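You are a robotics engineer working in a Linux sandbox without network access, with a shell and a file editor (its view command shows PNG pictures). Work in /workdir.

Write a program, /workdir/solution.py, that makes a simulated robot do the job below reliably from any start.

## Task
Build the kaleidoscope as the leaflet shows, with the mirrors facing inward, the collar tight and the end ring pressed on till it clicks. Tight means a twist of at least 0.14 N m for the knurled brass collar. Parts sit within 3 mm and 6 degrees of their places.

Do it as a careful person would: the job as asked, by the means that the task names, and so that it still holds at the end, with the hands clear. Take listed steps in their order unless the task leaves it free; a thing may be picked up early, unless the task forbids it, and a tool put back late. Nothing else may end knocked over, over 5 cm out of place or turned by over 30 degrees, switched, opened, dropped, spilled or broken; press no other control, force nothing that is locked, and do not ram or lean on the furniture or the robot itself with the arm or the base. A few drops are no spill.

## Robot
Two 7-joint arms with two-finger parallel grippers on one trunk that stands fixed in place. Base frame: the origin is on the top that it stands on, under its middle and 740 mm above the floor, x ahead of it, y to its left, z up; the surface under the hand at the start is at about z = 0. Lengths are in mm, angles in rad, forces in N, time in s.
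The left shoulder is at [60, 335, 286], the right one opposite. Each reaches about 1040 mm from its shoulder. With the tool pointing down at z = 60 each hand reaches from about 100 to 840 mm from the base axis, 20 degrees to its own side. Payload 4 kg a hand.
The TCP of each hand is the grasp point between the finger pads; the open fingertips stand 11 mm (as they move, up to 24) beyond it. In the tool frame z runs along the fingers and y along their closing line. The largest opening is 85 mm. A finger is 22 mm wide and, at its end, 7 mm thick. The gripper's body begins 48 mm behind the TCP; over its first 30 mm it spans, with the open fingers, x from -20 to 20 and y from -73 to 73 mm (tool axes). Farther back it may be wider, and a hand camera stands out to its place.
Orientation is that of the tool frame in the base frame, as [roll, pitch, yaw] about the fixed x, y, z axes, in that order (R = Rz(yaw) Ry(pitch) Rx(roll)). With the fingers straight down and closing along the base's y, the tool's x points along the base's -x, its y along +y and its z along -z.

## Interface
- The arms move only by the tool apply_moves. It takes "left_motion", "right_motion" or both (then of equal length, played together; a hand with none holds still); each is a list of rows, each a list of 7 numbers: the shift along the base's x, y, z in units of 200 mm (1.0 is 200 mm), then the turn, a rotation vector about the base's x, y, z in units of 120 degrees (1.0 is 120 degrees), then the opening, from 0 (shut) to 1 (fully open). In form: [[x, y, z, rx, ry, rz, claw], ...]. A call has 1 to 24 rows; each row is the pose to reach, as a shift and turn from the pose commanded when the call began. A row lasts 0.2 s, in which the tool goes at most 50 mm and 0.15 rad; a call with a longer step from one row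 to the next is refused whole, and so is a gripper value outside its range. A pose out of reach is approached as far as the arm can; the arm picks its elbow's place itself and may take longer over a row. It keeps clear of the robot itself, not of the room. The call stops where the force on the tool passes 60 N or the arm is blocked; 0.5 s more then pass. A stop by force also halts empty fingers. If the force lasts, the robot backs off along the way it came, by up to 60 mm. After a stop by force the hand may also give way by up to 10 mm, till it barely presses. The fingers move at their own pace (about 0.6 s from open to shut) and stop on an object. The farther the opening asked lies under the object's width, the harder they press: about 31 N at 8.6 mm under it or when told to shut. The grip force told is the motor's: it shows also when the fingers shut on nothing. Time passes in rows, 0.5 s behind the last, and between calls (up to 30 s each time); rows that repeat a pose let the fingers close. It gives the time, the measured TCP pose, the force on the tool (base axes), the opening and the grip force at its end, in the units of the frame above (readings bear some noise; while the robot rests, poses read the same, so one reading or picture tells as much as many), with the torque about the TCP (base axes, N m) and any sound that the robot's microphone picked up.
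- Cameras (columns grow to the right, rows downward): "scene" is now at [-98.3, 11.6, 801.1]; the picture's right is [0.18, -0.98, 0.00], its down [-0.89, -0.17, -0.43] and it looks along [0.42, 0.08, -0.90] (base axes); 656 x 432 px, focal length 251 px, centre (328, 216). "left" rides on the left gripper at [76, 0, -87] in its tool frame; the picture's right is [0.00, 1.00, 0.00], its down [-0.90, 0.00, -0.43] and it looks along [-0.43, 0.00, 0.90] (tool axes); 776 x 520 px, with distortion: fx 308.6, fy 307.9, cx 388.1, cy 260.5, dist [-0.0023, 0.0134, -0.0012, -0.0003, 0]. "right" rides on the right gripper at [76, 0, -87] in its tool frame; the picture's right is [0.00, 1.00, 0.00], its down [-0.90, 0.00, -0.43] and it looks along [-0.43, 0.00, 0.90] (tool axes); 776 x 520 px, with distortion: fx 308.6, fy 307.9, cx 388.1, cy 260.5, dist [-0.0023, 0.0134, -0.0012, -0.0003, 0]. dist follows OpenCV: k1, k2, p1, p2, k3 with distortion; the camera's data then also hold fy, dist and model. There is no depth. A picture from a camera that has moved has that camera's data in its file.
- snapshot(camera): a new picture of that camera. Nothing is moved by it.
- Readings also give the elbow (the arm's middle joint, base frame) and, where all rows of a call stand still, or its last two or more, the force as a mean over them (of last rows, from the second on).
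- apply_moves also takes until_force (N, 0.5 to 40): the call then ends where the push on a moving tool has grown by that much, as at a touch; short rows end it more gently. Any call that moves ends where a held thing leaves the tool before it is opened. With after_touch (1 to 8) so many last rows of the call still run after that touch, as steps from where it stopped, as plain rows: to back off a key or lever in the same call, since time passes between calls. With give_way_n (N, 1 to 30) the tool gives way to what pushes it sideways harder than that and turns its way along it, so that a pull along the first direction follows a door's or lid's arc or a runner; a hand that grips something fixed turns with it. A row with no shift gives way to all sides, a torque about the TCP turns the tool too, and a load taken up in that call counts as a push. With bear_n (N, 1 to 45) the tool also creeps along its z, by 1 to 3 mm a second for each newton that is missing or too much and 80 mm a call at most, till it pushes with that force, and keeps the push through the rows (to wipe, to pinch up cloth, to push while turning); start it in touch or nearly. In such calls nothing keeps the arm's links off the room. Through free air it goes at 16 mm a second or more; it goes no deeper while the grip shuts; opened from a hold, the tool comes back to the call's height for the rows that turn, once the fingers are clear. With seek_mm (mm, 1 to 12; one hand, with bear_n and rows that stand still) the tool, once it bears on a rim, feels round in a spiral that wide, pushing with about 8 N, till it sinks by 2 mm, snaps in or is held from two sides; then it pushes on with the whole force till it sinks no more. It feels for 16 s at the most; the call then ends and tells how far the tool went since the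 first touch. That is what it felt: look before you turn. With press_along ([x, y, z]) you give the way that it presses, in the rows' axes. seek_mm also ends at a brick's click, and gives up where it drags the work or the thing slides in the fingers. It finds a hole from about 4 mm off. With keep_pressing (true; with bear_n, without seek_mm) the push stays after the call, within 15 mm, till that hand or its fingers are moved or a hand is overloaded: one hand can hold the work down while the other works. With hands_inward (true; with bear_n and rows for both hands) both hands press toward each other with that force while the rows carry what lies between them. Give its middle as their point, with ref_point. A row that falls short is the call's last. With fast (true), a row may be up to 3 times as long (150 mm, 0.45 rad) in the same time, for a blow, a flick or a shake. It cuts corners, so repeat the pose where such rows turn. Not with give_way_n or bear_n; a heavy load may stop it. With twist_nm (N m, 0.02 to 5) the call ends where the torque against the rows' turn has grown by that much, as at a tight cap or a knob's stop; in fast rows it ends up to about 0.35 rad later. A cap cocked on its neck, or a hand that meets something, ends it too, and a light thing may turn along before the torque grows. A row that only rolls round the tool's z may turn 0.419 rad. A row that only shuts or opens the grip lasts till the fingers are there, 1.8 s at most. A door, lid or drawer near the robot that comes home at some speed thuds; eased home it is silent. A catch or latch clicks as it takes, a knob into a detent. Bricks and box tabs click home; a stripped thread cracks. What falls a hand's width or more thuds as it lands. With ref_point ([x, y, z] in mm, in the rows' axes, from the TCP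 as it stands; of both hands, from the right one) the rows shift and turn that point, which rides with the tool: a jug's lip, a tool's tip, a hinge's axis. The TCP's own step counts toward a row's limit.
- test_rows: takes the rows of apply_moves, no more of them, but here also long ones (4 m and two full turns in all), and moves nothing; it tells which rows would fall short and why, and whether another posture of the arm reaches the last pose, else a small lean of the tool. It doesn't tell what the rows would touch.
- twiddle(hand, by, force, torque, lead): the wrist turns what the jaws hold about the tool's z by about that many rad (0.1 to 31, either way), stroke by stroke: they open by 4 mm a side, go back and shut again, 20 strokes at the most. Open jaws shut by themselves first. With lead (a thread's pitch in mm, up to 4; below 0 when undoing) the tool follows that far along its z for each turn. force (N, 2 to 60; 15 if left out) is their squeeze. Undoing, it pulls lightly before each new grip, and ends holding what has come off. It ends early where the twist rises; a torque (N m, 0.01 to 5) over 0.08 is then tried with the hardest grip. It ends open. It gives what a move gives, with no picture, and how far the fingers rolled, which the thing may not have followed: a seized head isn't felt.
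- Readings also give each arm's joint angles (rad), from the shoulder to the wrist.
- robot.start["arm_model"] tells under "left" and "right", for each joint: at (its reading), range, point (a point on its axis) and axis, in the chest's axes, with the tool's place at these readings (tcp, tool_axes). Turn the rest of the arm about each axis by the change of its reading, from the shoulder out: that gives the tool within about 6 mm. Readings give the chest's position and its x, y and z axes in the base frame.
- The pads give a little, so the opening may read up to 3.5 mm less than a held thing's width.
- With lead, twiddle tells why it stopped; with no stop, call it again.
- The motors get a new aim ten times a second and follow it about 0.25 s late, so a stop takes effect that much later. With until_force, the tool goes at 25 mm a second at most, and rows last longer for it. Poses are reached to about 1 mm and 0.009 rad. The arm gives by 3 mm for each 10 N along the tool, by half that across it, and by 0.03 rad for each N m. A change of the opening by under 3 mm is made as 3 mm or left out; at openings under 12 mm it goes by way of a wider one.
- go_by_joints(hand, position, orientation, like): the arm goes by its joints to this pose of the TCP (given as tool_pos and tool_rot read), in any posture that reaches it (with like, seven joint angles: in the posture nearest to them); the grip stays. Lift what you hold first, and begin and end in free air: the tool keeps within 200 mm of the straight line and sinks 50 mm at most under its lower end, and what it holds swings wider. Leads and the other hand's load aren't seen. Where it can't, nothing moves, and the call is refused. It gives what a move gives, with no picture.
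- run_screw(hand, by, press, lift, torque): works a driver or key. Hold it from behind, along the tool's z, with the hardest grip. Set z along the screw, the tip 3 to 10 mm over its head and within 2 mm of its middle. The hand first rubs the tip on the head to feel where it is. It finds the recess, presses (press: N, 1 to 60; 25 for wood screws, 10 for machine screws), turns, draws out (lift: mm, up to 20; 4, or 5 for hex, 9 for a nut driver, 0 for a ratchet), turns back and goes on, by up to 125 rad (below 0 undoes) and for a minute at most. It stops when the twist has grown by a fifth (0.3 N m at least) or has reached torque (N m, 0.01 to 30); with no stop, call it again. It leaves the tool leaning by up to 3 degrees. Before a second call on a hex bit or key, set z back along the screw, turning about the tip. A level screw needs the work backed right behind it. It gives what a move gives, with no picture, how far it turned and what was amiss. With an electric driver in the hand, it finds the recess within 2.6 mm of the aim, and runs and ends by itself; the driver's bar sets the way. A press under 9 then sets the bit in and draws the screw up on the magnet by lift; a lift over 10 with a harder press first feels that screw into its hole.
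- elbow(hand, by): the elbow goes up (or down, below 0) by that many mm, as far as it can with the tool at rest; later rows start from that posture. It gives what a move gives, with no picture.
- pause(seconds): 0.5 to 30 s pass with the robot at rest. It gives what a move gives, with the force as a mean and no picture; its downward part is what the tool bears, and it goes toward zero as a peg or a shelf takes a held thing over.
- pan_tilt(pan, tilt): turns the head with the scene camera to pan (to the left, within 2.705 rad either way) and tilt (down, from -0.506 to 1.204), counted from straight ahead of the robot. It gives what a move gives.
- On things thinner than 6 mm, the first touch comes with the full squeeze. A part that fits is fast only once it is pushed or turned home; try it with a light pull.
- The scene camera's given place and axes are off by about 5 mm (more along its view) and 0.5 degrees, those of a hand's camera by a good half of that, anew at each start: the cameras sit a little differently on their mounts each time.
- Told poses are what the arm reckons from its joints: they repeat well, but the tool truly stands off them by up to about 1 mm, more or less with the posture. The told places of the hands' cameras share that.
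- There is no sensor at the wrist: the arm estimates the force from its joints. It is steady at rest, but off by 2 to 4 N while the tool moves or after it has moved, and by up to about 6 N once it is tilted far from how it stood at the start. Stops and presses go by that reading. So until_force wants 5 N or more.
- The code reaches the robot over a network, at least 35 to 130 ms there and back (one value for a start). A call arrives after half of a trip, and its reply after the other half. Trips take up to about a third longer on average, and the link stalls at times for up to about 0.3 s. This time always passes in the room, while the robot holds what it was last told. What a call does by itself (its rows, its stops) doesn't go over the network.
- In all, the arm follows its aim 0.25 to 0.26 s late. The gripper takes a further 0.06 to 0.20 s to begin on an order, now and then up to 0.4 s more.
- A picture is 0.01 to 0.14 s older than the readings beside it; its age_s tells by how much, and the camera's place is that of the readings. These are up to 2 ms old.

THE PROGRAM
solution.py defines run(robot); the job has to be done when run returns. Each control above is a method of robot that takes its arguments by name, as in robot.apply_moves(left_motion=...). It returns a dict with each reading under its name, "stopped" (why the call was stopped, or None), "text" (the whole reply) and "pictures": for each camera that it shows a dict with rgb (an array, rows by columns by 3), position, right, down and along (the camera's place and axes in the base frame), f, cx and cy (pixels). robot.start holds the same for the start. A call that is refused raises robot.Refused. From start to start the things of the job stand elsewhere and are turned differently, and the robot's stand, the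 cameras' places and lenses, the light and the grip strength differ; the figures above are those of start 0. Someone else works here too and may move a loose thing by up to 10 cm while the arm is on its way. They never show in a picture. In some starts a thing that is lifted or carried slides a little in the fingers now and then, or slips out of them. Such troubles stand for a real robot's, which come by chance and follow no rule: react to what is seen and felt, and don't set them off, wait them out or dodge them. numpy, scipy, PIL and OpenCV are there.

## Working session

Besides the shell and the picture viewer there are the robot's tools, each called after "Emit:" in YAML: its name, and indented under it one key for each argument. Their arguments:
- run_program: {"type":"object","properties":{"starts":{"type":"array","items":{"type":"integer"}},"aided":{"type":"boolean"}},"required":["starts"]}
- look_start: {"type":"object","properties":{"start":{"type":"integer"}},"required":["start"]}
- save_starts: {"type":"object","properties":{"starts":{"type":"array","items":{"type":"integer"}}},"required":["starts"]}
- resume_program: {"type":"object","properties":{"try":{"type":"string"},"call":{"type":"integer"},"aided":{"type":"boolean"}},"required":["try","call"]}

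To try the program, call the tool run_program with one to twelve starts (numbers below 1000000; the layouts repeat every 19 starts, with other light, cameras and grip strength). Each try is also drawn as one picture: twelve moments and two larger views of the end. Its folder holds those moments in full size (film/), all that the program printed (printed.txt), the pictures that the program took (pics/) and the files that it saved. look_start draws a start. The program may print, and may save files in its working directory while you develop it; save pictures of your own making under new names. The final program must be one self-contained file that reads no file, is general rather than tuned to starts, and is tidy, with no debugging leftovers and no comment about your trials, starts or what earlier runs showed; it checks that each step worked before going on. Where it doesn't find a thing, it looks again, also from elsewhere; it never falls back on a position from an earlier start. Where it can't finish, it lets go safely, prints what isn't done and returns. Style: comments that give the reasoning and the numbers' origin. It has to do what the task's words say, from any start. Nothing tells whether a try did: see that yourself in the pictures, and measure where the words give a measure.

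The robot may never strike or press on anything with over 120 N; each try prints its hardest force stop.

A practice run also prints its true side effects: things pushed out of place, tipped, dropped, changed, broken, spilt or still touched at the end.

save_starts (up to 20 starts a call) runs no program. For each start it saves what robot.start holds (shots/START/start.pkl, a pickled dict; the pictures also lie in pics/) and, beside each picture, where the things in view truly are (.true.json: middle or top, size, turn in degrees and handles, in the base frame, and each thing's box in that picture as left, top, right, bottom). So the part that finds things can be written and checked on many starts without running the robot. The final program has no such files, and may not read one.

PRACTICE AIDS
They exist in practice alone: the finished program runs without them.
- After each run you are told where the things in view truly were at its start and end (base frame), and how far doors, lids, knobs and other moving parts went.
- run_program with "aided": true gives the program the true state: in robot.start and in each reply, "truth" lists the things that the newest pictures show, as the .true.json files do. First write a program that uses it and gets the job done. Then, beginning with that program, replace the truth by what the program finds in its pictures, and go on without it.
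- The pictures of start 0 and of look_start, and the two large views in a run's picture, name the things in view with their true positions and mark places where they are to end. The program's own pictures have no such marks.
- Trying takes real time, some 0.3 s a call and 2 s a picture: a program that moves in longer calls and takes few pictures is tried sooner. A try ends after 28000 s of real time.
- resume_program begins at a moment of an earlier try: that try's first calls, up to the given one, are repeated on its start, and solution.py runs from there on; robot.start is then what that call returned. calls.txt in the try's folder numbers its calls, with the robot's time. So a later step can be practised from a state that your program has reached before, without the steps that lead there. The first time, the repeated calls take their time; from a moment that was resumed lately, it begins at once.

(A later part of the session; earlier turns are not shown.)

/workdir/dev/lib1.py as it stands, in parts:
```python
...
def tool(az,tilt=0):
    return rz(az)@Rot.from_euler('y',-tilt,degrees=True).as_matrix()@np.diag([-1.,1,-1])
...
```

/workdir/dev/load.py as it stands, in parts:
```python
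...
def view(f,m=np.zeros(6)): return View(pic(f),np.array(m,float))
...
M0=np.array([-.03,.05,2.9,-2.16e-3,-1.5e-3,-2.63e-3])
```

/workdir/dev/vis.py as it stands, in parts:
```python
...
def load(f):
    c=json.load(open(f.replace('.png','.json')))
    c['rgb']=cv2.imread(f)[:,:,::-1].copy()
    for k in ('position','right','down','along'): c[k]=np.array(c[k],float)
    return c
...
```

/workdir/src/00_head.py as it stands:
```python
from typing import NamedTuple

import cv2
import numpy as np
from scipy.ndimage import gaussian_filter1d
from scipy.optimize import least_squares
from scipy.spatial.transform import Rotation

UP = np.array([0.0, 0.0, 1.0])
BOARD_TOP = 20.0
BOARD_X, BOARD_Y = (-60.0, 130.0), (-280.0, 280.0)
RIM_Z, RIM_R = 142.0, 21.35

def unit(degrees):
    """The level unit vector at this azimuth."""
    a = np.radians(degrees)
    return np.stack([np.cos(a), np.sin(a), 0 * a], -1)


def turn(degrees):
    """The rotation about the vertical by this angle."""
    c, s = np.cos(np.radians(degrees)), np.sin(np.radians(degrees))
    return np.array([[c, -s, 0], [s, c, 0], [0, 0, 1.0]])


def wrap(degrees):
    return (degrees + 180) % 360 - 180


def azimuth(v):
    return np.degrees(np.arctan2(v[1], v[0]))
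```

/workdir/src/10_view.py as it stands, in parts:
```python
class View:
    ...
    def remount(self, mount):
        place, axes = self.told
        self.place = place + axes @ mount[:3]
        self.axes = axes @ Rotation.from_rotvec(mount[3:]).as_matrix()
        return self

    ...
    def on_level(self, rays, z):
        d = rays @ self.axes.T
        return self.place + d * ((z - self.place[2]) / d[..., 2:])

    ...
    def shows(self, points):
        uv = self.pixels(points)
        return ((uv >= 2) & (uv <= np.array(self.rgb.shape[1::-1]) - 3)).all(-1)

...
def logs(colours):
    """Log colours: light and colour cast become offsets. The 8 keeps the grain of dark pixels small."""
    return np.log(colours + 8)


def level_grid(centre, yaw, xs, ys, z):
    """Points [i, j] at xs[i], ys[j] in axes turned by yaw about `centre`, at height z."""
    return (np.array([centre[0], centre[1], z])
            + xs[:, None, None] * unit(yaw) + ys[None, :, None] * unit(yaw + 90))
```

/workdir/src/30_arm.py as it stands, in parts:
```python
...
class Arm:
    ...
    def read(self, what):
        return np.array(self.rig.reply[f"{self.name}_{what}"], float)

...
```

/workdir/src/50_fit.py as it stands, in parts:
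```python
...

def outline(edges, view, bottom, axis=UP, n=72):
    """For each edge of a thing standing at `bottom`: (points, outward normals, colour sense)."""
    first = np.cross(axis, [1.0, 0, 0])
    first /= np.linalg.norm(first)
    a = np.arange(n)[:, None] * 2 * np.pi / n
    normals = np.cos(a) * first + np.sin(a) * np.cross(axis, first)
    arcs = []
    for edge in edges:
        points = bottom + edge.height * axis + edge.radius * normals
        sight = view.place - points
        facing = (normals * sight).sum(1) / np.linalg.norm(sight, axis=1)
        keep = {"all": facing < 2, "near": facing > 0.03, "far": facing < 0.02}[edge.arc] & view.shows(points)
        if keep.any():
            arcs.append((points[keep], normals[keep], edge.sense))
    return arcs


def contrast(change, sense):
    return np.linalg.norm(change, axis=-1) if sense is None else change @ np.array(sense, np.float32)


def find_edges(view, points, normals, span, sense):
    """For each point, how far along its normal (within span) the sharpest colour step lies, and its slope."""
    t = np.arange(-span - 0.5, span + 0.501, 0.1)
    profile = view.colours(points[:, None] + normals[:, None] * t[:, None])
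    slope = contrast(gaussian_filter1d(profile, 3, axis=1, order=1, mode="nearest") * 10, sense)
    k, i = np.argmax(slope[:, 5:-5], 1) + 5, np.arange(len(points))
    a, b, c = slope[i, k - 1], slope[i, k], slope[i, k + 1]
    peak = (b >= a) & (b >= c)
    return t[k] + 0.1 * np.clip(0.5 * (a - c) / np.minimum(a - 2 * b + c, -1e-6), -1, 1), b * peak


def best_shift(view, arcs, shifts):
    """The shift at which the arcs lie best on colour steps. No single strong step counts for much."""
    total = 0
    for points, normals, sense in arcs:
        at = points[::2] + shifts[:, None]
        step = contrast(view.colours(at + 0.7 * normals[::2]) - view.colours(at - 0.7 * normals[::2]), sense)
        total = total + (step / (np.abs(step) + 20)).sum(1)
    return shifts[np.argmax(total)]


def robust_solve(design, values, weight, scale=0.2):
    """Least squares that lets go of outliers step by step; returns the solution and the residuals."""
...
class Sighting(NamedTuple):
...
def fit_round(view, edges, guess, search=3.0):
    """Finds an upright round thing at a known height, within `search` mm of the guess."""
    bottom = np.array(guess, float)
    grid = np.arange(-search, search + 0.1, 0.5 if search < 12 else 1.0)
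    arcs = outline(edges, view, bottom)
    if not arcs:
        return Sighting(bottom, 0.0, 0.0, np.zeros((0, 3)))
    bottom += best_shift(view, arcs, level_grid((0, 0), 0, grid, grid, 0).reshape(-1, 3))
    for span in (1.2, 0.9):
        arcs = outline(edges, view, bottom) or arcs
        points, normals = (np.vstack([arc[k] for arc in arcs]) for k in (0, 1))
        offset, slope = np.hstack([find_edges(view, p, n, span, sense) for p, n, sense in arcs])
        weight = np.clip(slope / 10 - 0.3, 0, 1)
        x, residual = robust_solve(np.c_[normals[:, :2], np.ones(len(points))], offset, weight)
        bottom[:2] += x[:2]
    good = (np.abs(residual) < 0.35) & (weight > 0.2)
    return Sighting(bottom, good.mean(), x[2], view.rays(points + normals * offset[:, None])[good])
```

```bash
cd /workdir; cat > src/45_parts.py <<'E'

class Edge(NamedTuple):
    """A circular edge of a round thing."""
    radius: float
    height: float  # over the thing's bottom
    arc: str = "all"  # or only the "near" or "far" half, where it is the thing's silhouette
    sense: tuple = None  # colour weights that rise outward across it; None: any change of colour


class Part(NamedTuple):
    """A round part of the kit. Sizes are measured on the parts; places are in the board's frame."""
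    name: str
    width: float
    height: float
    home: tuple  # where the board presents it: the first place to look
    marks: tuple  # rings (from radius, to radius, shade) that tell it from above
    edges: tuple  # its outline on the board and in the hand
    pinch: float  # height at which the pads hold it
    depth: float  # how far the fingertips reach below that
    landing: float  # height of its bottom over the table when it meets the barrel's stack
    seat: float  # the same when it is fully home
    seated: tuple  # its outline there


BRASS = (1, 0.6, -0.6)
GREEN = (-1, 1.5, -0.5)
LIGHTER, DARKER = (0.6, 0.6, 0.6), (-0.6, -0.6, -0.6)
RIM = (Edge(RIM_R, 0, "all", BRASS),)

COLLAR = Part("collar", 56, 30, (80, 170, 20), ((0, 11, "dark"), (19, 25, "brass"), (19, 25, "brass")),
              (Edge(16.8, 22.5, "all", BRASS), Edge(28.1, 0.9, "near", (-1, -0.3, 1.3))),
              16, 10, 139.5, 135.0, (Edge(16.8, 22.5, "all", BRASS),))
CLEAR = Part("clear pane", 44, 3, (-20, -115, 38), ((15, 21, "glass"), (15, 21, "glass"), (26, 31, "not glass")),
             (Edge(22, 2.9, "far", (0, -1, 0)), Edge(22, 0.4, "near", (0, -1, 0))),
             1.5, 2.4, 166.0, 157.3, (Edge(22.2, 2.2, "all", (0.5, -1, -0.5)), Edge(17, 0, "all", (1, 0, -1))))
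DISH = Part("chip dish", 50.5, 16.4, (-20, -210, 20), ((0, 12, "chips"), (20, 24, "dark"), (20, 24, "grey")),
            (Edge(25.2, 16.4, "far", LIGHTER), Edge(18.8, 14.2, "near", DARKER), Edge(18.8, 2.3, "far", DARKER)),
            11, 5, 160.5, 160.5,
            (Edge(25.2, 16.4, "far", LIGHTER), Edge(18.8, 14.2, "near", DARKER), Edge(18.8, 2.3, "far", DARKER)))
FROSTED = Part("frosted pane", 44, 4, (70, -115, 38), ((0, 19, "white"), (0, 19, "white"), (27, 32, "not white")),
               (Edge(22.1, 3.2, "far", DARKER), Edge(22.1, 0.1, "near", DARKER)),
               2, 2.6, 177.5, 175.0, (Edge(21.7, 4.1, "all", DARKER),))
RING = Part("end ring", 57, 23.4, (70, -210, 20), ((0, 10, "not red"), (20, 27, "red"), (20, 27, "red")),
            (Edge(28.7, 23.3, "far", (-1.5, 1.5, 0)), Edge(28.8, 0, "near", (-1.5, 1.5, 0)),
             Edge(17.9, 23.3, "all", (1.5, -0.7, 0))),
            16, 9, 161.3, 160.0,
            (Edge(18, 23.4, "near", DARKER), Edge(18, 20.7, "far", DARKER), Edge(28.6, 23.4, "far", (-1, 2, 0))))
ROUND_PARTS = (COLLAR, CLEAR, DISH, FROSTED, RING)
E
python - <<'E'
s=open('/workdir/src/50_fit.py').read()
s='\n'+s[s.index('def outline'):]
open('/workdir/src/50_fit.py','w').write(s)
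E
cat > src/55_spot.py <<'E'

def ramp(x, low, high):
    return np.clip((x - low) / (high - low), 0, 1)


def mat_colour(view, space):
    """The colour of the board's grey mat in this picture: the reference for light and colour cast."""
    points = level_grid(space.origin, space.yaw, np.arange(-50, 121, 10.0), np.arange(-270, 271, 10.0), BOARD_TOP)
    colours = view.colours(points)[view.shows(points)]
    return np.median(colours if len(colours) > 30 else view.rgb.reshape(-1, 3), 0)


def shades(colours, mat):
    """How much (0..1) each colour is of each shade that the parts have."""
    r, g, b = np.moveaxis(logs(colours * (mat.mean() / mat)) - logs(mat.mean()), -1, 0)
    light, vivid = (r + g + b) / 3, np.max([r, g, b], 0) - np.min([r, g, b], 0)
    named = {
        "brass": ramp((r + g) / 2 - b, 0.5, 0.85) * ramp(r - g, 0.7, 0.5),
        "red": ramp(r - np.maximum(g, b), 0.4, 0.7),
        "white": ramp(light, 0.45, 0.75) * ramp(vivid, 0.32, 0.2),
        "glass": ramp(g - r, 0.01, 0.07) * ramp(g - b, 0.0, 0.04) * ramp(light, -0.2, 0.1),
        "blue": ramp(b - r, 0.2, 0.45),
        "dark": ramp(light, -0.1, -0.4),
        "grey": ramp(vivid, 0.4, 0.2),
        "chips": ramp(vivid, 0.3, 0.6) * ramp(light, -0.2, 0.2),
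    }
    return {**named, **{"not " + name: 1 - value for name, value in named.items()}}


def spot(view, part, space):
    """Likely places of a round part in this picture, best first, as (score, middle of its bottom).

    A part lies on its post, on the board or on the table in front of the leaflet; each has its height.
    """
    cell = 2.0
    xs, ys = np.arange(-200, 181, cell), np.arange(-420, 421, cell)
    x, y = np.meshgrid(xs, ys, indexing="ij")
    on_board = (BOARD_X[0] < x) & (x < BOARD_X[1]) & (BOARD_Y[0] < y) & (y < BOARD_Y[1])
    levels = [(BOARD_TOP, on_board), (0.0, ~on_board & (x < 150))]
    if part.home[2] > BOARD_TOP:
        levels.append((part.home[2], np.hypot(x - part.home[0], y - part.home[1]) < 14))
    mat = mat_colour(view, space)
    radius = np.hypot(*np.meshgrid(*[np.arange(-32, 33, cell)] * 2))
    found = []
    for z, allowed in levels:
        grid = level_grid(space.origin, space.yaw, xs, ys, z + 0.85 * part.height)
        shade, shown, score = shades(view.colours(grid), mat), view.shows(grid), 1
        for inner, outer, name in part.marks:
            ring = ((inner <= radius) & (radius <= outer)).astype(np.float32)
            score = score * np.maximum(cv2.filter2D((shade[name] * shown).astype(np.float32), -1, ring / ring.sum()), 0)
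        best = np.unravel_index(np.argmax(score * allowed), score.shape)
        found.append((score[best] ** (1 / len(part.marks)), np.array([*grid[best][:2], z])))
    return sorted(found, key=lambda f: -f[0])
E
cat > dev/t_spot.py <<'E'
exec(open('/workdir/dev/load.py').read())
class S: origin=np.array([276.33,219,0]);yaw=-45
for f in ['010_start0/pics/%03d'%n for n in (204,210,212,224)]+['016_start0/pics/%03d'%n for n in (304,339,349,368,380,397)]+['009_start0/pics/018']:
    v=view('runs/'+f+'_left.png',M0);o=[]
    for p in ROUND_PARTS:
        sc,b=spot(v,p,S)[0];t=''
        if sc>.3:
            s=fit_round(v,p.edges,b,6);t='%s q%.2f g%.2f'%(((s.bottom-S.origin)@turn(-45)).round(1),s.quality,s.growth)
        o.append('%s %.2f %s'%(p.name[:5],sc,t))
    print(f[-3:],mat_colour(v,S),' | '.join(o))
E
time python dev/t_spot.py
```

```text
204 [51.04 44.9  38.87] colla 0.91 [ 80.3 170.1  20. ] q0.49 g-0.39 | clear 0.93 [ -19.9 -114.9   38. ] q1.00 g0.13 | chip  0.50 [  1.2 -32.9  20. ] q0.13 g-0.46 | frost 1.00 [  76.6 -116.1   20. ] q0.11 g-0.17 | end r 0.51 [ 6.9 41.5 20. ] q0.05 g0.19
210 [55.17 47.15 40.23] colla 0.86 [ 79.9 169.9  20. ] q1.00 g-0.06 | clear 0.26  | chip  0.47 [ 92.7 176.6  20. ] q0.18 g-0.06 | frost 0.66 [-145.4  -35.1    0. ] q0.07 g-0.06 | end r 0.57 [-19.1 -17.8  20. ] q0.03 g-0.49
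212 [59.86 52.85 45.1 ] colla 0.95 [ 79.8 170.1  20. ] q0.96 g-0.05 | clear 0.03  | chip  0.44 [26.6 11.7 20. ] q0.11 g1.03 | frost 0.63 [-128.8  145.4    0. ] q0.03 g-0.42 | end r 0.42 [-27.6 -15.6  20. ] q0.05 g0.06
224 [59.17 50.63 38.63] colla 0.94 [138.9 -40.5   0. ] q0.20 g-0.46 | clear 0.17  | chip  0.65 [ -20.6 -210.2   20. ] q0.37 g-0.04 | frost 1.00 [  68.1 -140.7   20. ] q0.46 g0.86 | end r 0.69 [  69.3 -209.9   20. ] q0.49 g-0.12
304 [54.41 44.91 38.47] colla 0.43 [-11.1  14.9  20. ] q0.06 g-0.56 | clear 0.83 [ -19.6 -115.    38. ] q0.82 g-0.06 | chip  0.88 [ -19.7 -209.8   20. ] q0.77 g-0.01 | frost 0.83 [-92.2 -15.2   0. ] q0.12 g-0.07 | end r 0.54 [-34.8  20.3  20. ] q0.03 g0.08
339 [59.71 52.54 45.4 ] colla 0.18  | clear 0.29  | chip  0.90 [ -19.9 -209.9   20. ] q0.80 g0.03 | frost 0.81 [ 67.5 -98.3  20. ] q0.32 g1.13 | end r 0.70 [  69.8 -210.    20. ] q1.00 g-0.18
349 [56.93 49.21 42.94] colla 0.93 [-44.3 114.7  20. ] q0.14 g0.84 | clear 0.43 [-113.8  205.6    0. ] q0.13 g0.99 | chip  0.61 [-200.7 -217.5    0. ] q0.14 g0.05 | frost 0.94 [  68.6 -107.8   20. ] q0.49 g0.73 | end r 0.85 [  69.6 -209.9   20. ] q0.86 g-0.20
368 [67.15 59.24 51.46] colla 0.36 [-11.2   8.9  20. ] q0.13 g-0.15 | clear 0.04  | chip  0.47 [ -19.7 -106.4   20. ] q0.09 g-0.04 | frost 1.00 [  59.  -112.2   20. ] q0.34 g0.32 | end r 0.82 [  69.7 -210.1   20. ] q0.94 g-0.02
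380 [71.81 60.84 54.27] colla 0.95 [-86.5  45.1   0. ] q0.15 g-0.46 | clear 0.57 [-145.3  127.3    0. ] q0.31 g0.59 | chip  0.63 [  67.  -110.1   20. ] q0.08 g-0.15 | frost 0.73 [-106.1  187.4    0. ] q0.00 g-0.28 | end r 0.90 [  70.1 -209.7   20. ] q0.65 g-0.28
397 [67.61 57.73 50.05] colla 0.28  | clear 0.13  | chip  0.53 [  68.6 -107.4   20. ] q0.16 g-0.45 | frost 0.66 [-201.4  -10.1    0. ] q0.19 g-0.02 | end r 0.85 [  69.8 -210.2   20. ] q0.96 g-0.08
018 [47.6  43.   37.49] colla 0.49 [ 79.6 170.   20. ] q0.79 g-0.26 | clear 0.91 [ -20.5 -114.5   38. ] q0.85 g0.14 | chip  0.87 [ -20.2 -209.7   20. ] q0.64 g0.11 | frost 1.00 [  69.2 -122.7   20. ] q0.40 g0.89 | end r 0.97 [  69.7 -209.8   20. ] q0.62 g-0.18
real	0m7.243s
user	0m6.557s
sys	0m0.682s
```

```bash
cd /workdir; python - <<'E'
s=open('src/50_fit.py').read()
s=s.replace('''        keep = {"all": facing < 2, "near": facing > 0.03, "far": facing < 0.02}[edge.arc] & view.shows(points)
        if keep.any():
''','''        keep = {"all": facing < 2, "near": facing > 0.03, "far": facing < 0.02}[edge.arc]
        if keep.sum() > 2:
''')
s=s.replace('''    peak = (b >= a) & (b >= c)
''','''    peak = (b >= a) & (b >= c) & view.shows(points)
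''')
s=s.replace('''    """The shift at which the arcs lie best on colour steps. No single strong step counts for much."""
    total = 0
''','''    """(score, shift) at which the arcs lie best on colour steps. No single strong step counts for much."""
    scores = []
''').replace('''        total = total + (step / (np.abs(step) + 20)).sum(1)
    return shifts[np.argmax(total)]
''','''        scores.append(step / (np.abs(step) + 20))
    total = np.hstack(scores).mean(1)
    return total.max(), shifts[np.argmax(total)]
''')
s=s.replace('''    if not arcs:
        return Sighting(bottom, 0.0, 0.0, np.zeros((0, 3)))
    bottom += best_shift(view, arcs, level_grid((0, 0), 0, grid, grid, 0).reshape(-1, 3))
''','''    bottom += best_shift(view, arcs, level_grid((0, 0), 0, grid, grid, 0).reshape(-1, 3))[1]
''').replace("outline(edges, view, bottom) or arcs","outline(edges, view, bottom)")
s+='''

def fit_held(view, part, bottom, tool):
    """Pose of a round part in the fingers: (quality, middle of its bottom, its axis).

    The pads fix it sideways; it can slide in their plane and pivot about the closing line.
    """
    across = tool[:, 1]
    ahead = np.cross(across, UP)
    pivot = bottom + part.pinch * UP

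    def pose(x):
        axis = Rotation.from_rotvec(across * x[3]).apply(UP)
        return pivot + x[0] * ahead + x[1] * across + x[2] * UP - part.pinch * axis, axis

    def arcs(x):
        for edge in part.edges:
            # What lies behind the part may have any colour; the pads hide its sides.
            for points, normals, _ in outline([edge], view, *pose(x)):
                free = np.abs((points - pivot) @ across) < part.width / 2 - 3
                yield points[free], normals[free], None

    slides = (np.arange(-7, 7.1, 0.5)[:, None, None] * ahead + np.arange(-9, 2.1, 1)[:, None] * UP).reshape(-1, 3)
    tries = [(*best_shift(view, list(arcs([0, 0, 0, a])), slides), a) for a in np.radians(np.arange(-16, 17, 4))]
    _, slide, angle = max(tries, key=lambda t: t[0] - 0.1 * abs(t[2]))
    x = np.array([slide @ ahead, 0, slide[2], angle])
    for span in (1.2, 0.9):
        seen, total = [], 0
        for edge, (points, normals, sense) in zip(part.edges, arcs(x)):
            offset, slope = find_edges(view, points, normals, span, sense)
            seen.append((edge, (points + normals * offset[:, None] - view.place)[slope > 5]))
            total += len(points)

        def misfit(x):
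            base, axis = pose(x)
            errors = []
            for edge, rays in seen:
                middle = base + edge.height * axis - view.place
                errors.append(np.linalg.norm(rays * (middle @ axis / (rays @ axis))[:, None] - middle, axis=1) - edge.radius)
            # A weak pull towards "not moved" settles what the outline leaves open.
            return np.concatenate(errors + [x * [0.03, 0.1, 0.03, 1.0]])

        x = least_squares(misfit, x, loss="cauchy", f_scale=0.2, x_scale=[1, 1, 1, 0.03]).x
    return (np.abs(misfit(x)[:-4]) < 0.4).sum() / total, *pose(x)


def calibrate(views, sightings, edge, bottom):
    """The camera's true mount and the circle's middle, from views of one level circle at a known height.

    The told mount is off by some 3 mm and 5 mrad, which is also the pull that holds the fit to it.
    """
    def misfit(x):
        errors = [np.linalg.norm(view.remount(x[:6]).on_level(seen.rays, bottom[2] + edge.height)[:, :2] - x[6:8], axis=1)
                  - x[8] for view, seen in zip(views, sightings)]
        return np.concatenate(errors + [x[:3] / 3, x[3:6] / 0.005])

    x = least_squares(misfit, [0] * 6 + [*bottom[:2], edge.radius], x_scale=[1] * 3 + [0.01] * 3 + [1] * 3).x
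    return x[:6], np.array([*x[6:8], bottom[2]]), np.std(misfit(x)[:-6])
'''
open('src/50_fit.py','w').write(s)
s=open('src/55_spot.py').read()
s=s.replace('''        best = np.unravel_index(np.argmax(score * allowed), score.shape)
        found.append((score[best] ** (1 / len(part.marks)), np.array([*grid[best][:2], z])))
    return sorted(found, key=lambda f: -f[0])
''','''        score = cv2.GaussianBlur(score, (0, 0), 1) ** (1 / len(part.marks)) * allowed
        for _ in range(3):
            best = np.unravel_index(np.argmax(score), score.shape)
            if score[best] < 0.4:
                break
            seen = fit_round(view, part.edges, [*grid[best][:2], z], search=6)
            found.append((seen.quality - 0.3 * abs(seen.growth), seen))
            score[np.hypot(x - x[best], y - y[best]) < 25] = 0
    rank, seen = max(found, key=lambda f: f[0], default=(0, None))
    return seen if rank > 0.48 else None
''').replace('''    """Likely places of a round part in this picture, best first, as (score, middle of its bottom).
''','''    """Finds a round part anywhere in this picture by its colours, then by its outline; None if it is not there.
''')
s+='''

def slot_direction(views, rim):
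    """Azimuth (modulo 120) from the barrel's axis to a slot: dark slots in front of grey back walls."""
    along = np.arange(-12, 12.1, 1.5)[:, None]

    def walls(az, distance):
        normals = np.repeat(unit(az + np.array([0, 120, 240])), len(along), 0)
        return rim + distance * normals + np.tile(along, (3, 1)) * np.cross(UP, normals), normals

    def step(az):
        return sum(np.diff(logs(view.colours(np.stack([walls(az, d)[0] for d in (11.5, 14.7)]))), axis=0).mean()
                   for view in views)

    az = max(np.arange(0, 120, 2.0), key=step)
    for span in (1.2, 0.8):
        points, normals = walls(az, SLOT_RADIUS + 1.8)
        offset, slope = np.hstack([find_edges(view, points, normals, span, LIGHTER) for view in views])
        design = np.tile(np.c_[np.tile(along, (3, 1)), np.repeat(np.eye(3), len(along), 0)], (len(views), 1))
        x, _ = robust_solve(design, offset, np.clip(slope / np.percentile(slope, 70), 0, 1))
        az -= np.degrees(x[0])
    return az


def find_mirror(view, space, y):
    """A strip standing in the rack near board place y: (middle of its top, whether the face seen is blue)."""
    mat = mat_colour(view, space)
    xs, ys = np.arange(-15, 15.1, 0.5), np.arange(-34, 34.1, 0.5)
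    grid = level_grid(space.to_base(RACK_X, y, 0), space.yaw, xs, ys, MIRROR_TOP)
    green = shades(view.colours(grid), mat)["glass"].astype(np.float32)
    # The glass edge on top is a 28 by 3 mm bar with no green beside it.
    bar = np.zeros((17, 65), np.float32)
    bar[6:11, 5:60] = 1
    kernel = bar / bar.sum() - 0.5 * (1 - bar) / (1 - bar).sum()
    score = cv2.filter2D(green, -1, kernel, borderType=cv2.BORDER_CONSTANT)
    best = np.unravel_index(np.argmax(score), score.shape)
    if score[best] < 0.3:
        return None
    top, across, along = grid[best], unit(space.yaw), unit(space.yaw + 90)
    for way, half, spread in ((across, 1.5, along * 10), (along, 14, across * 0.6)):
        line = top + np.linspace(-1, 1, 9)[:, None] * spread
        sides = [np.median(find_edges(view, line + s * half * way, np.tile(-s * way, (9, 1)), 1.5, GREEN)[0]) for s in (-1, 1)]
        top = top + way * (sides[0] - sides[1]) / 2
    face = top + np.linspace(-8, 8, 5)[:, None, None] * along - np.linspace(20, 70, 8)[:, None] * UP
    return top, shades(view.colours(face), mat)["blue"].mean() > 0.5


def mirror_ends(view, place, tool, top):
    """Where the held strip's lower near corner and upper far corner appear, in tool axes, or None.

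    The camera looks at the strip edge-on: a thin green line, whose ends are these two corners. Each is
    given at the depth where it is expected, from `top`, the expected middle of the strip's top.
    """
    x, y, z = tool.T
    foot = top[2] + MIRROR_LENGTH
    ends = []
    for depth, expected, inward in ((foot, top[0] + MIRROR_HALF, 1), (top[2], top[0] - MIRROR_HALF, 1)):
        steps, sides = np.arange(-25, 25.1, 0.25), np.arange(-2.5, 2.6, 0.25)
        grid = place + depth * z + (expected + steps)[:, None, None] * x + sides[:, None] * y
        green = contrast(view.colours(grid), GREEN)
        line = cv2.blur(green, (7, 1))
        side = np.argmax(line[-60:].mean(0) if depth < foot else line[-80:].mean(0))
        rise = gaussian_filter1d(line[:, side], 2.5, order=1)
        # The line's end: green all along one side of it, and less so just beyond.
        level = np.median(line[-40:, side])
        filled = np.cumsum(np.clip(line[::-1, side] / max(level, 1) - 0.55, -0.4, 0.4))[::-1]
        k = np.argmax(filled)
        if level < 8 or not 6 < k < len(steps) - 40:
            return None
        k += np.argmax(rise[k - 6:k + 7]) - 6
        near = grid[k + 8:k + 48:4, len(sides) // 2] + sides[side] * y
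        offsets = [np.median(find_edges(view, near - s * 1.5 * y, np.tile(s * y, (len(near), 1)), 1.5, GREEN)[0]) for s in (1, -1)]
        ends.append(np.array([expected + steps[k], sides[side] + (offsets[0] - offsets[1]) / 2, depth]))
    return ends
'''
open('src/55_spot.py','w').write(s)
s=open('src/00_head.py').read()
s=s.replace("RIM_Z, RIM_R = 142.0, 21.35\n","""RIM_Z, RIM_R = 142.0, 21.35
SLOT_RADIUS = 11.3
MIRROR_LENGTH, MIRROR_HALF, MIRROR_TOP = 122.0, 14.0, 142.0
RACK_X, RACK_YS = -25.0, (105.0, 170.0, 235.0)
CAMERA = np.array([76.0, 0.0, -87.0])

""")
open('src/00_head.py','w').write(s)
E
cat > dev/t_v.py <<'E'
exec(open('/workdir/dev/load.py').read())
class S:
    origin=np.array([276.33,219,0]);yaw=-45
    def to_base(x,y,z): return S.origin+turn(-45)@[x,y,z]
CAMAX=np.array([[0,1,0],[-.9,0,-.43],[-.43,0,.9]]).T;u,_,vt=np.linalg.svd(CAMAX);CAMAX=u@vt
def toolpose(v):
    R=v.told[1]@CAMAX.T;return v.told[0]-R@CAMERA,R
if __name__=='__main__':
  vs=[view('runs/006_start0/pics/%03d_left.png'%n,M0) for n in (4,7,14,16)]
  print('slots',slot_direction(vs,np.array([276.33,219,142])),[slot_direction([v],np.array([276.33,219,142])) for v in vs])
  for f in ['006_start0/pics/%03d'%n for n in (0,4,7,14,16)]+['009_start0/pics/018']:
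    v=view('runs/'+f+'_left.png',M0)
    print(f,((v.place-S.origin)@turn(-45)).round(),[None if m is None else (((m[0]-S.origin)@turn(-45)).round(1),m[1]) for m in (find_mirror(v,S,y) for y in RACK_YS)])
  for f in sorted(glob.glob('runs/009_start0/pics/*left.png'))[1:]:
    v=view(f,M0);p,R=toolpose(v)
    if p[2]>270: print(f[-12:],p,mirror_ends(v,p,R,np.array([0,0,10.])))
  print(open('runs/009_start0/printed.txt').read().count('servo'),[l for l in open('runs/009_start0/printed.txt') if 'servo' in l][:3])
  for part,ns in ((CLEAR,(309,312,315,328,330)),(DISH,(346,349,352,357,359)),(FROSTED,(377,380,383,386,388)),(RING,(403,406,409,422,425)),(COLLAR,(222,224,226,232,235))):
    run='010' if part is COLLAR else '016'
    for n in ns:
        v=view(f'runs/{run}_start0/pics/{n}_left.png',M0);p,R=toolpose(v)
        if n==ns[0]:
            s=fit_round(v,part.edges,S.to_base(*part.home));f=R.T@(s.bottom-p);print(part.name,'grip',f,s.quality,s.growth)
        q,b,a=fit_held(v,part,p+R@f,R)
        print('   ',n,'%.2f'%q,(b-p-R@f)@turn(azimuth(R[:,1])-90),'tilt %.1f'%np.degrees(np.cross(UP,a)@R[:,1]))
E
time python dev/t_v.py
```

```text
slots 15.021273223247382 [np.float64(15.097646281939628), np.float64(14.976731600099376), np.float64(15.077538185387029), np.float64(14.936495061129815)]
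006_start0/pics/000 [-129.  223.  446.] [(array([-25.1, 105.7, 142. ]), np.False_), (array([-25.2, 170.4, 142. ]), np.False_), (array([-25.1, 234.7, 142. ]), np.False_)]
006_start0/pics/004 [-13.   8. 269.] [None, None, None]
006_start0/pics/007 [ 13.   8. 268.] [(array([-24.9, 104.1, 142. ]), np.True_), None, None]
006_start0/pics/014 [  0. -15. 268.] [(array([-24.8, 101.9, 142. ]), np.True_), (array([-24.6, 162.2, 142. ]), np.False_), (array([-23.3, 209.8, 142. ]), np.False_)]
006_start0/pics/016 [  0. -75. 269.] [(array([-24.8, 104.5, 142. ]), np.False_), (array([-18.6, 149.1, 142. ]), np.False_), None]
009_start0/pics/018 [ 70.  28. 361.] [None, (array([-25., 169., 142.]), np.True_), (array([-25. , 231.5, 142. ]), np.True_)]
018_left.png [274.14 208.87 276.1 ] None
024_left.png [274.25 207.15 277.19] None
029_left.png [274.13 207.65 276.71] None
047_left.png [274.34 207.78 275.91] None
053_left.png [273.76 207.55 276.49] None
060_left.png [274.25 207.77 276.59] None
071_left.png [274.69 207.36 276.96] None
076_left.png [273.44 207.34 275.99] None
083_left.png [275.04 207.34 276.89] None
092_left.png [273.81 207.52 276.82] None
101_left.png [274.04 207.74 276.3 ] None
107_left.png [274.53 207.44 276.1 ] None
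112_left.png [274.15 207.44 276.09] None
145_left.png [287.61 221.93 275.55] None
179_left.png [268.45 226.28 275.68] None
182_left.png [255.97 212.58 272.09] None
186_left.png [250.25 211.14 273.14] None
189_left.png [266.4  226.65 271.95] None
15 ['servo [276.39 219.19 142.13] 0.96 foot [ 14.2   -0.39 132.87] err tool [0.46 1.29 2.1 ]\n', 'servo [276.28 219.22 142.13] 0.94 foot [ 13.97  -0.27 132.87] err tool [-0.15 -0.4   3.  ]\n', 'servo [276.23 219.31 142.13] 0.94 foot [ 14.09  -0.58 132.87] err tool [0.02 0.04 2.6 ]\n']
clear pane grip [ 2.18  0.06 20.23] 0.5285714285714286 -0.0882980708096847
    309 0.79 [-0.99  0.21  1.02] tilt 0.8
    312 0.71 [0.24 0.25 0.11] tilt -0.2
    315 0.78 [ 0.29  0.06 -0.05] tilt 0.3
    328 0.69 [-1.73  0.05  1.66] tilt 1.2
    330 0.67 [-1.7   0.01  1.66] tilt 1.1
chip dish grip [ 0.63  0.01 25.95] 0.8 0.03739592897858335
    346 0.75 [-0.31 -0.01  0.26] tilt 0.1
    349 0.67 [ 0.19 -0.02 -0.18] tilt -0.4
    352 0.66 [-0.31 -0.01  0.25] tilt 0.1
    357 0.73 [-0.3  -0.03  0.26] tilt 0.2
    359 0.78 [-0.29 -0.02  0.24] tilt 0.1
frosted pane grip [-1.31 -0.16 20.43] 0.8873239436619719 0.043548880201688574
    377 0.98 [ 0.14  0.11 -0.24] tilt -0.6
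    380 0.91 [ 0.41  0.1  -0.66] tilt -1.2
    383 0.88 [ 2.43  0.12 -1.17] tilt 3.9
    386 0.81 [-0.97 -0.11  1.31] tilt 0.5
    388 0.83 [-0.65  0.29  0.54] tilt 2.5
end ring grip [-1.54  0.04 25.55] 0.9295774647887324 -0.02576823073157502
    403 0.98 [ 0.04  0.01 -0.05] tilt -0.0
    406 0.90 [ 0.05  0.02 -0.12] tilt -0.1
    409 0.89 [ 0.27 -0.07 -0.24] tilt -0.3
    422 0.88 [ 0.06 -0.02 -0.05] tilt -0.0
    425 0.89 [ 0.08  0.   -0.06] tilt -0.1
collar grip [-0.88 -0.   24.64] 0.9795918367346939 0.04512468997568357
    222 0.97 [-0.32  0.01  0.35] tilt 0.1
    224 0.96 [-0.43  0.02  0.62] tilt -0.5
    226 0.90 [-0.33 -0.03  0.45] tilt -0.3
    232 0.85 [ 0.27  0.11 -3.  ] tilt 2.7
    235 0.85 [-0.26  0.09  0.25] tilt -0.1
real	0m3.978s
user	0m3.711s
sys	0m0.240s
```

```bash
cd /workdir; ls; ls src dev runs; wc -l src/*; cat src/00_head.py src/10_view.py src/20_board.py
```

```text
dev
pics
runs
shots
solution.py
src
start0
t1.py
t2.py
t3.py
dev:
boards.json
dbg.py
lib0.py
lib1.py
lib2.py
load.py
mont.py
plot.py
prof.py
t_board.py
t_plan.py
t_spot.py
t_v.py
vis.py

runs:
002_start0
003_start0
004_start0
005_start0
006_start0
007_start0
008_start0
009_start0
010_start0
011_start0
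012_start0
013_start0
014_start0
015_start0
016_start0
018_start15
018_start3
018_start5
018_start6

src:
00_head.py
10_view.py
20_board.py
30_arm.py
40_space.py
45_parts.py
50_fit.py
55_spot.py
   37 src/00_head.py
   59 src/10_view.py
   46 src/20_board.py
  216 src/30_arm.py
  134 src/40_space.py
   48 src/45_parts.py
  134 src/50_fit.py
  134 src/55_spot.py
  808 total
from typing import NamedTuple

import cv2
import numpy as np
from scipy.ndimage import gaussian_filter1d
from scipy.optimize import least_squares
from scipy.spatial.transform import Rotation

UP = np.array([0.0, 0.0, 1.0])
BOARD_TOP = 20.0
BOARD_X, BOARD_Y = (-60.0, 130.0), (-280.0, 280.0)
RIM_Z, RIM_R = 142.0, 21.35
SLOT_RADIUS = 11.3
MIRROR_LENGTH, MIRROR_HALF, MIRROR_TOP = 122.0, 14.0, 142.0
RACK_X, RACK_YS = -25.0, (105.0, 170.0, 235.0)
CAMERA = np.array([76.0, 0.0, -87.0])


def unit(degrees):
    """The level unit vector at this azimuth."""
    a = np.radians(degrees)
    return np.stack([np.cos(a), np.sin(a), 0 * a], -1)


def turn(degrees):
    """The rotation about the vertical by this angle."""
    c, s = np.cos(np.radians(degrees)), np.sin(np.radians(degrees))
    return np.array([[c, -s, 0], [s, c, 0], [0, 0, 1.0]])


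def wrap(degrees):
    return (degrees + 180) % 360 - 180


def azimuth(v):
    return np.degrees(np.arctan2(v[1], v[0]))


class View:
    """A picture with its camera. `mount` corrects the told camera pose (shift, turn; camera axes)."""

    def __init__(self, picture, mount=np.zeros(6)):
        self.rgb = picture["rgb"].astype(np.float32)
        # The told axes are rounded, so take the nearest true rotation.
        u, _, vt = np.linalg.svd(np.array([picture[k] for k in ("right", "down", "along")], float).T)
        self.told = np.array(picture["position"], float), u @ vt
        self.focal = np.array([picture["f"], picture.get("fy", picture["f"])], float)
        self.centre = np.array([picture["cx"], picture["cy"]], float)
        self.dist = np.array(picture.get("dist", [0] * 5), float)
        self.remount(mount)

    def remount(self, mount):
        place, axes = self.told
        self.place = place + axes @ mount[:3]
        self.axes = axes @ Rotation.from_rotvec(mount[3:]).as_matrix()
        return self

    def rays(self, points):
        """Directions to these points in the camera's axes; they do not depend on a later remount."""
        return (points - self.place) @ self.axes

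    def on_level(self, rays, z):
        d = rays @ self.axes.T
        return self.place + d * ((z - self.place[2]) / d[..., 2:])

    def pixels(self, points):
        d = self.rays(np.asarray(points, float))
        depth = np.maximum(d[..., 2], 1e-3)
        x, y = np.clip(d[..., 0] / depth, -3, 3), np.clip(d[..., 1] / depth, -3, 3)
        k1, k2, p1, p2, k3 = self.dist
        r = x * x + y * y
        gain = 1 + np.minimum(r, 3) * (k1 + np.minimum(r, 3) * (k2 + k3 * np.minimum(r, 3)))
        x, y = x * gain + 2 * p1 * x * y + p2 * (r + 2 * x * x), y * gain + p1 * (r + 2 * y * y) + 2 * p2 * x * y
        return np.stack([x, y], -1) * self.focal + self.centre

    def shows(self, points):
        uv = self.pixels(points)
        return ((uv >= 2) & (uv <= np.array(self.rgb.shape[1::-1]) - 3)).all(-1)

    def colours(self, points):
        """The colours at a 2-D array of base-frame points."""
        uv = self.pixels(points).astype(np.float32)
        return np.maximum(cv2.remap(self.rgb, uv[..., 0], uv[..., 1], cv2.INTER_CUBIC,
                                    borderMode=cv2.BORDER_REPLICATE), 0)


def logs(colours):
    """Log colours: light and colour cast become offsets. The 8 keeps the grain of dark pixels small."""
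    return np.log(colours + 8)


def level_grid(centre, yaw, xs, ys, z):
    """Points [i, j] at xs[i], ys[j] in axes turned by yaw about `centre`, at height z."""
    return (np.array([centre[0], centre[1], z])
            + xs[:, None, None] * unit(yaw) + ys[None, :, None] * unit(yaw + 90))


def board_outline():
    """Points along the board's edge with their outward normals, in the board's frame."""
    (x0, x1), (y0, y1) = BOARD_X, BOARD_Y
    sides = [((x, y, BOARD_TOP), (n, 0, 0)) for x, n in ((x0, -1), (x1, 1)) for y in np.arange(y0 + 10, y1, 10)]
    ends = [((x, y, BOARD_TOP), (0, n, 0)) for y, n in ((y0, -1), (y1, 1)) for x in np.arange(x0 + 10, x1, 10)]
    return np.array(sides + ends, float).transpose(1, 0, 2)


def warmth(colours):
    """High on the bright yellow wood, low on the dark grey mat."""
    return logs(colours) @ np.array([1.5, 0.0, -1.0], np.float32)


def find_board(view):
    """Barrel place, board yaw and a score (0..2) from a picture of the whole table.

    Every place and yaw is scored by the mat-to-wood step along the board's outline, plus the red of
    a barrel standing at that place, which also tells the board's two ends apart.
    """
    cell = 5.0
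    span = np.arange(-1100, 1101, cell)
    yaws = np.arange(0, 360, 2.0)
    flat = level_grid((0, 0), 0, span, span, BOARD_TOP)
    wood = np.where(view.shows(flat), warmth(view.colours(flat)), np.nan).astype(np.float32)
    red = 0
    for z in (65, 85, 105, 125):
        axis = flat + (z - BOARD_TOP) * UP
        red = red + np.clip(logs(view.colours(axis)) @ [1, -1.5, 0.5] - 0.2, 0, 0.5) * view.shows(axis) / 2
    red = cv2.GaussianBlur(red.astype(np.float32), (0, 0), 2)
    cells = np.argwhere(red > 0.3)
    if not len(cells):
        return None, None, 0.0
    cells = cells[np.argsort(-red[tuple(cells.T)])[:1500]]
    points, normals = board_outline()[:, ::2, :2]
    wood = np.pad(wood, 70, constant_values=np.nan)
    best = (None, None, 0.0)
    for yaw in yaws:
        inner, outer = (np.round((points + d * normals) @ turn(yaw)[:2, :2].T / cell).astype(int) + 70
                        + cells[:, None] for d in (-9, 9))
        step = wood[outer[..., 0], outer[..., 1]] - wood[inner[..., 0], inner[..., 1]]
        score = np.clip(np.nan_to_num(step) / 0.5, -0.5, 1).mean(1) * 1.5 + red[tuple(cells.T)] * 0.5
        k = np.argmax(score)
        if score[k] > best[2]:
            best = (span[cells[k]], yaw, score[k])
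    return best
```

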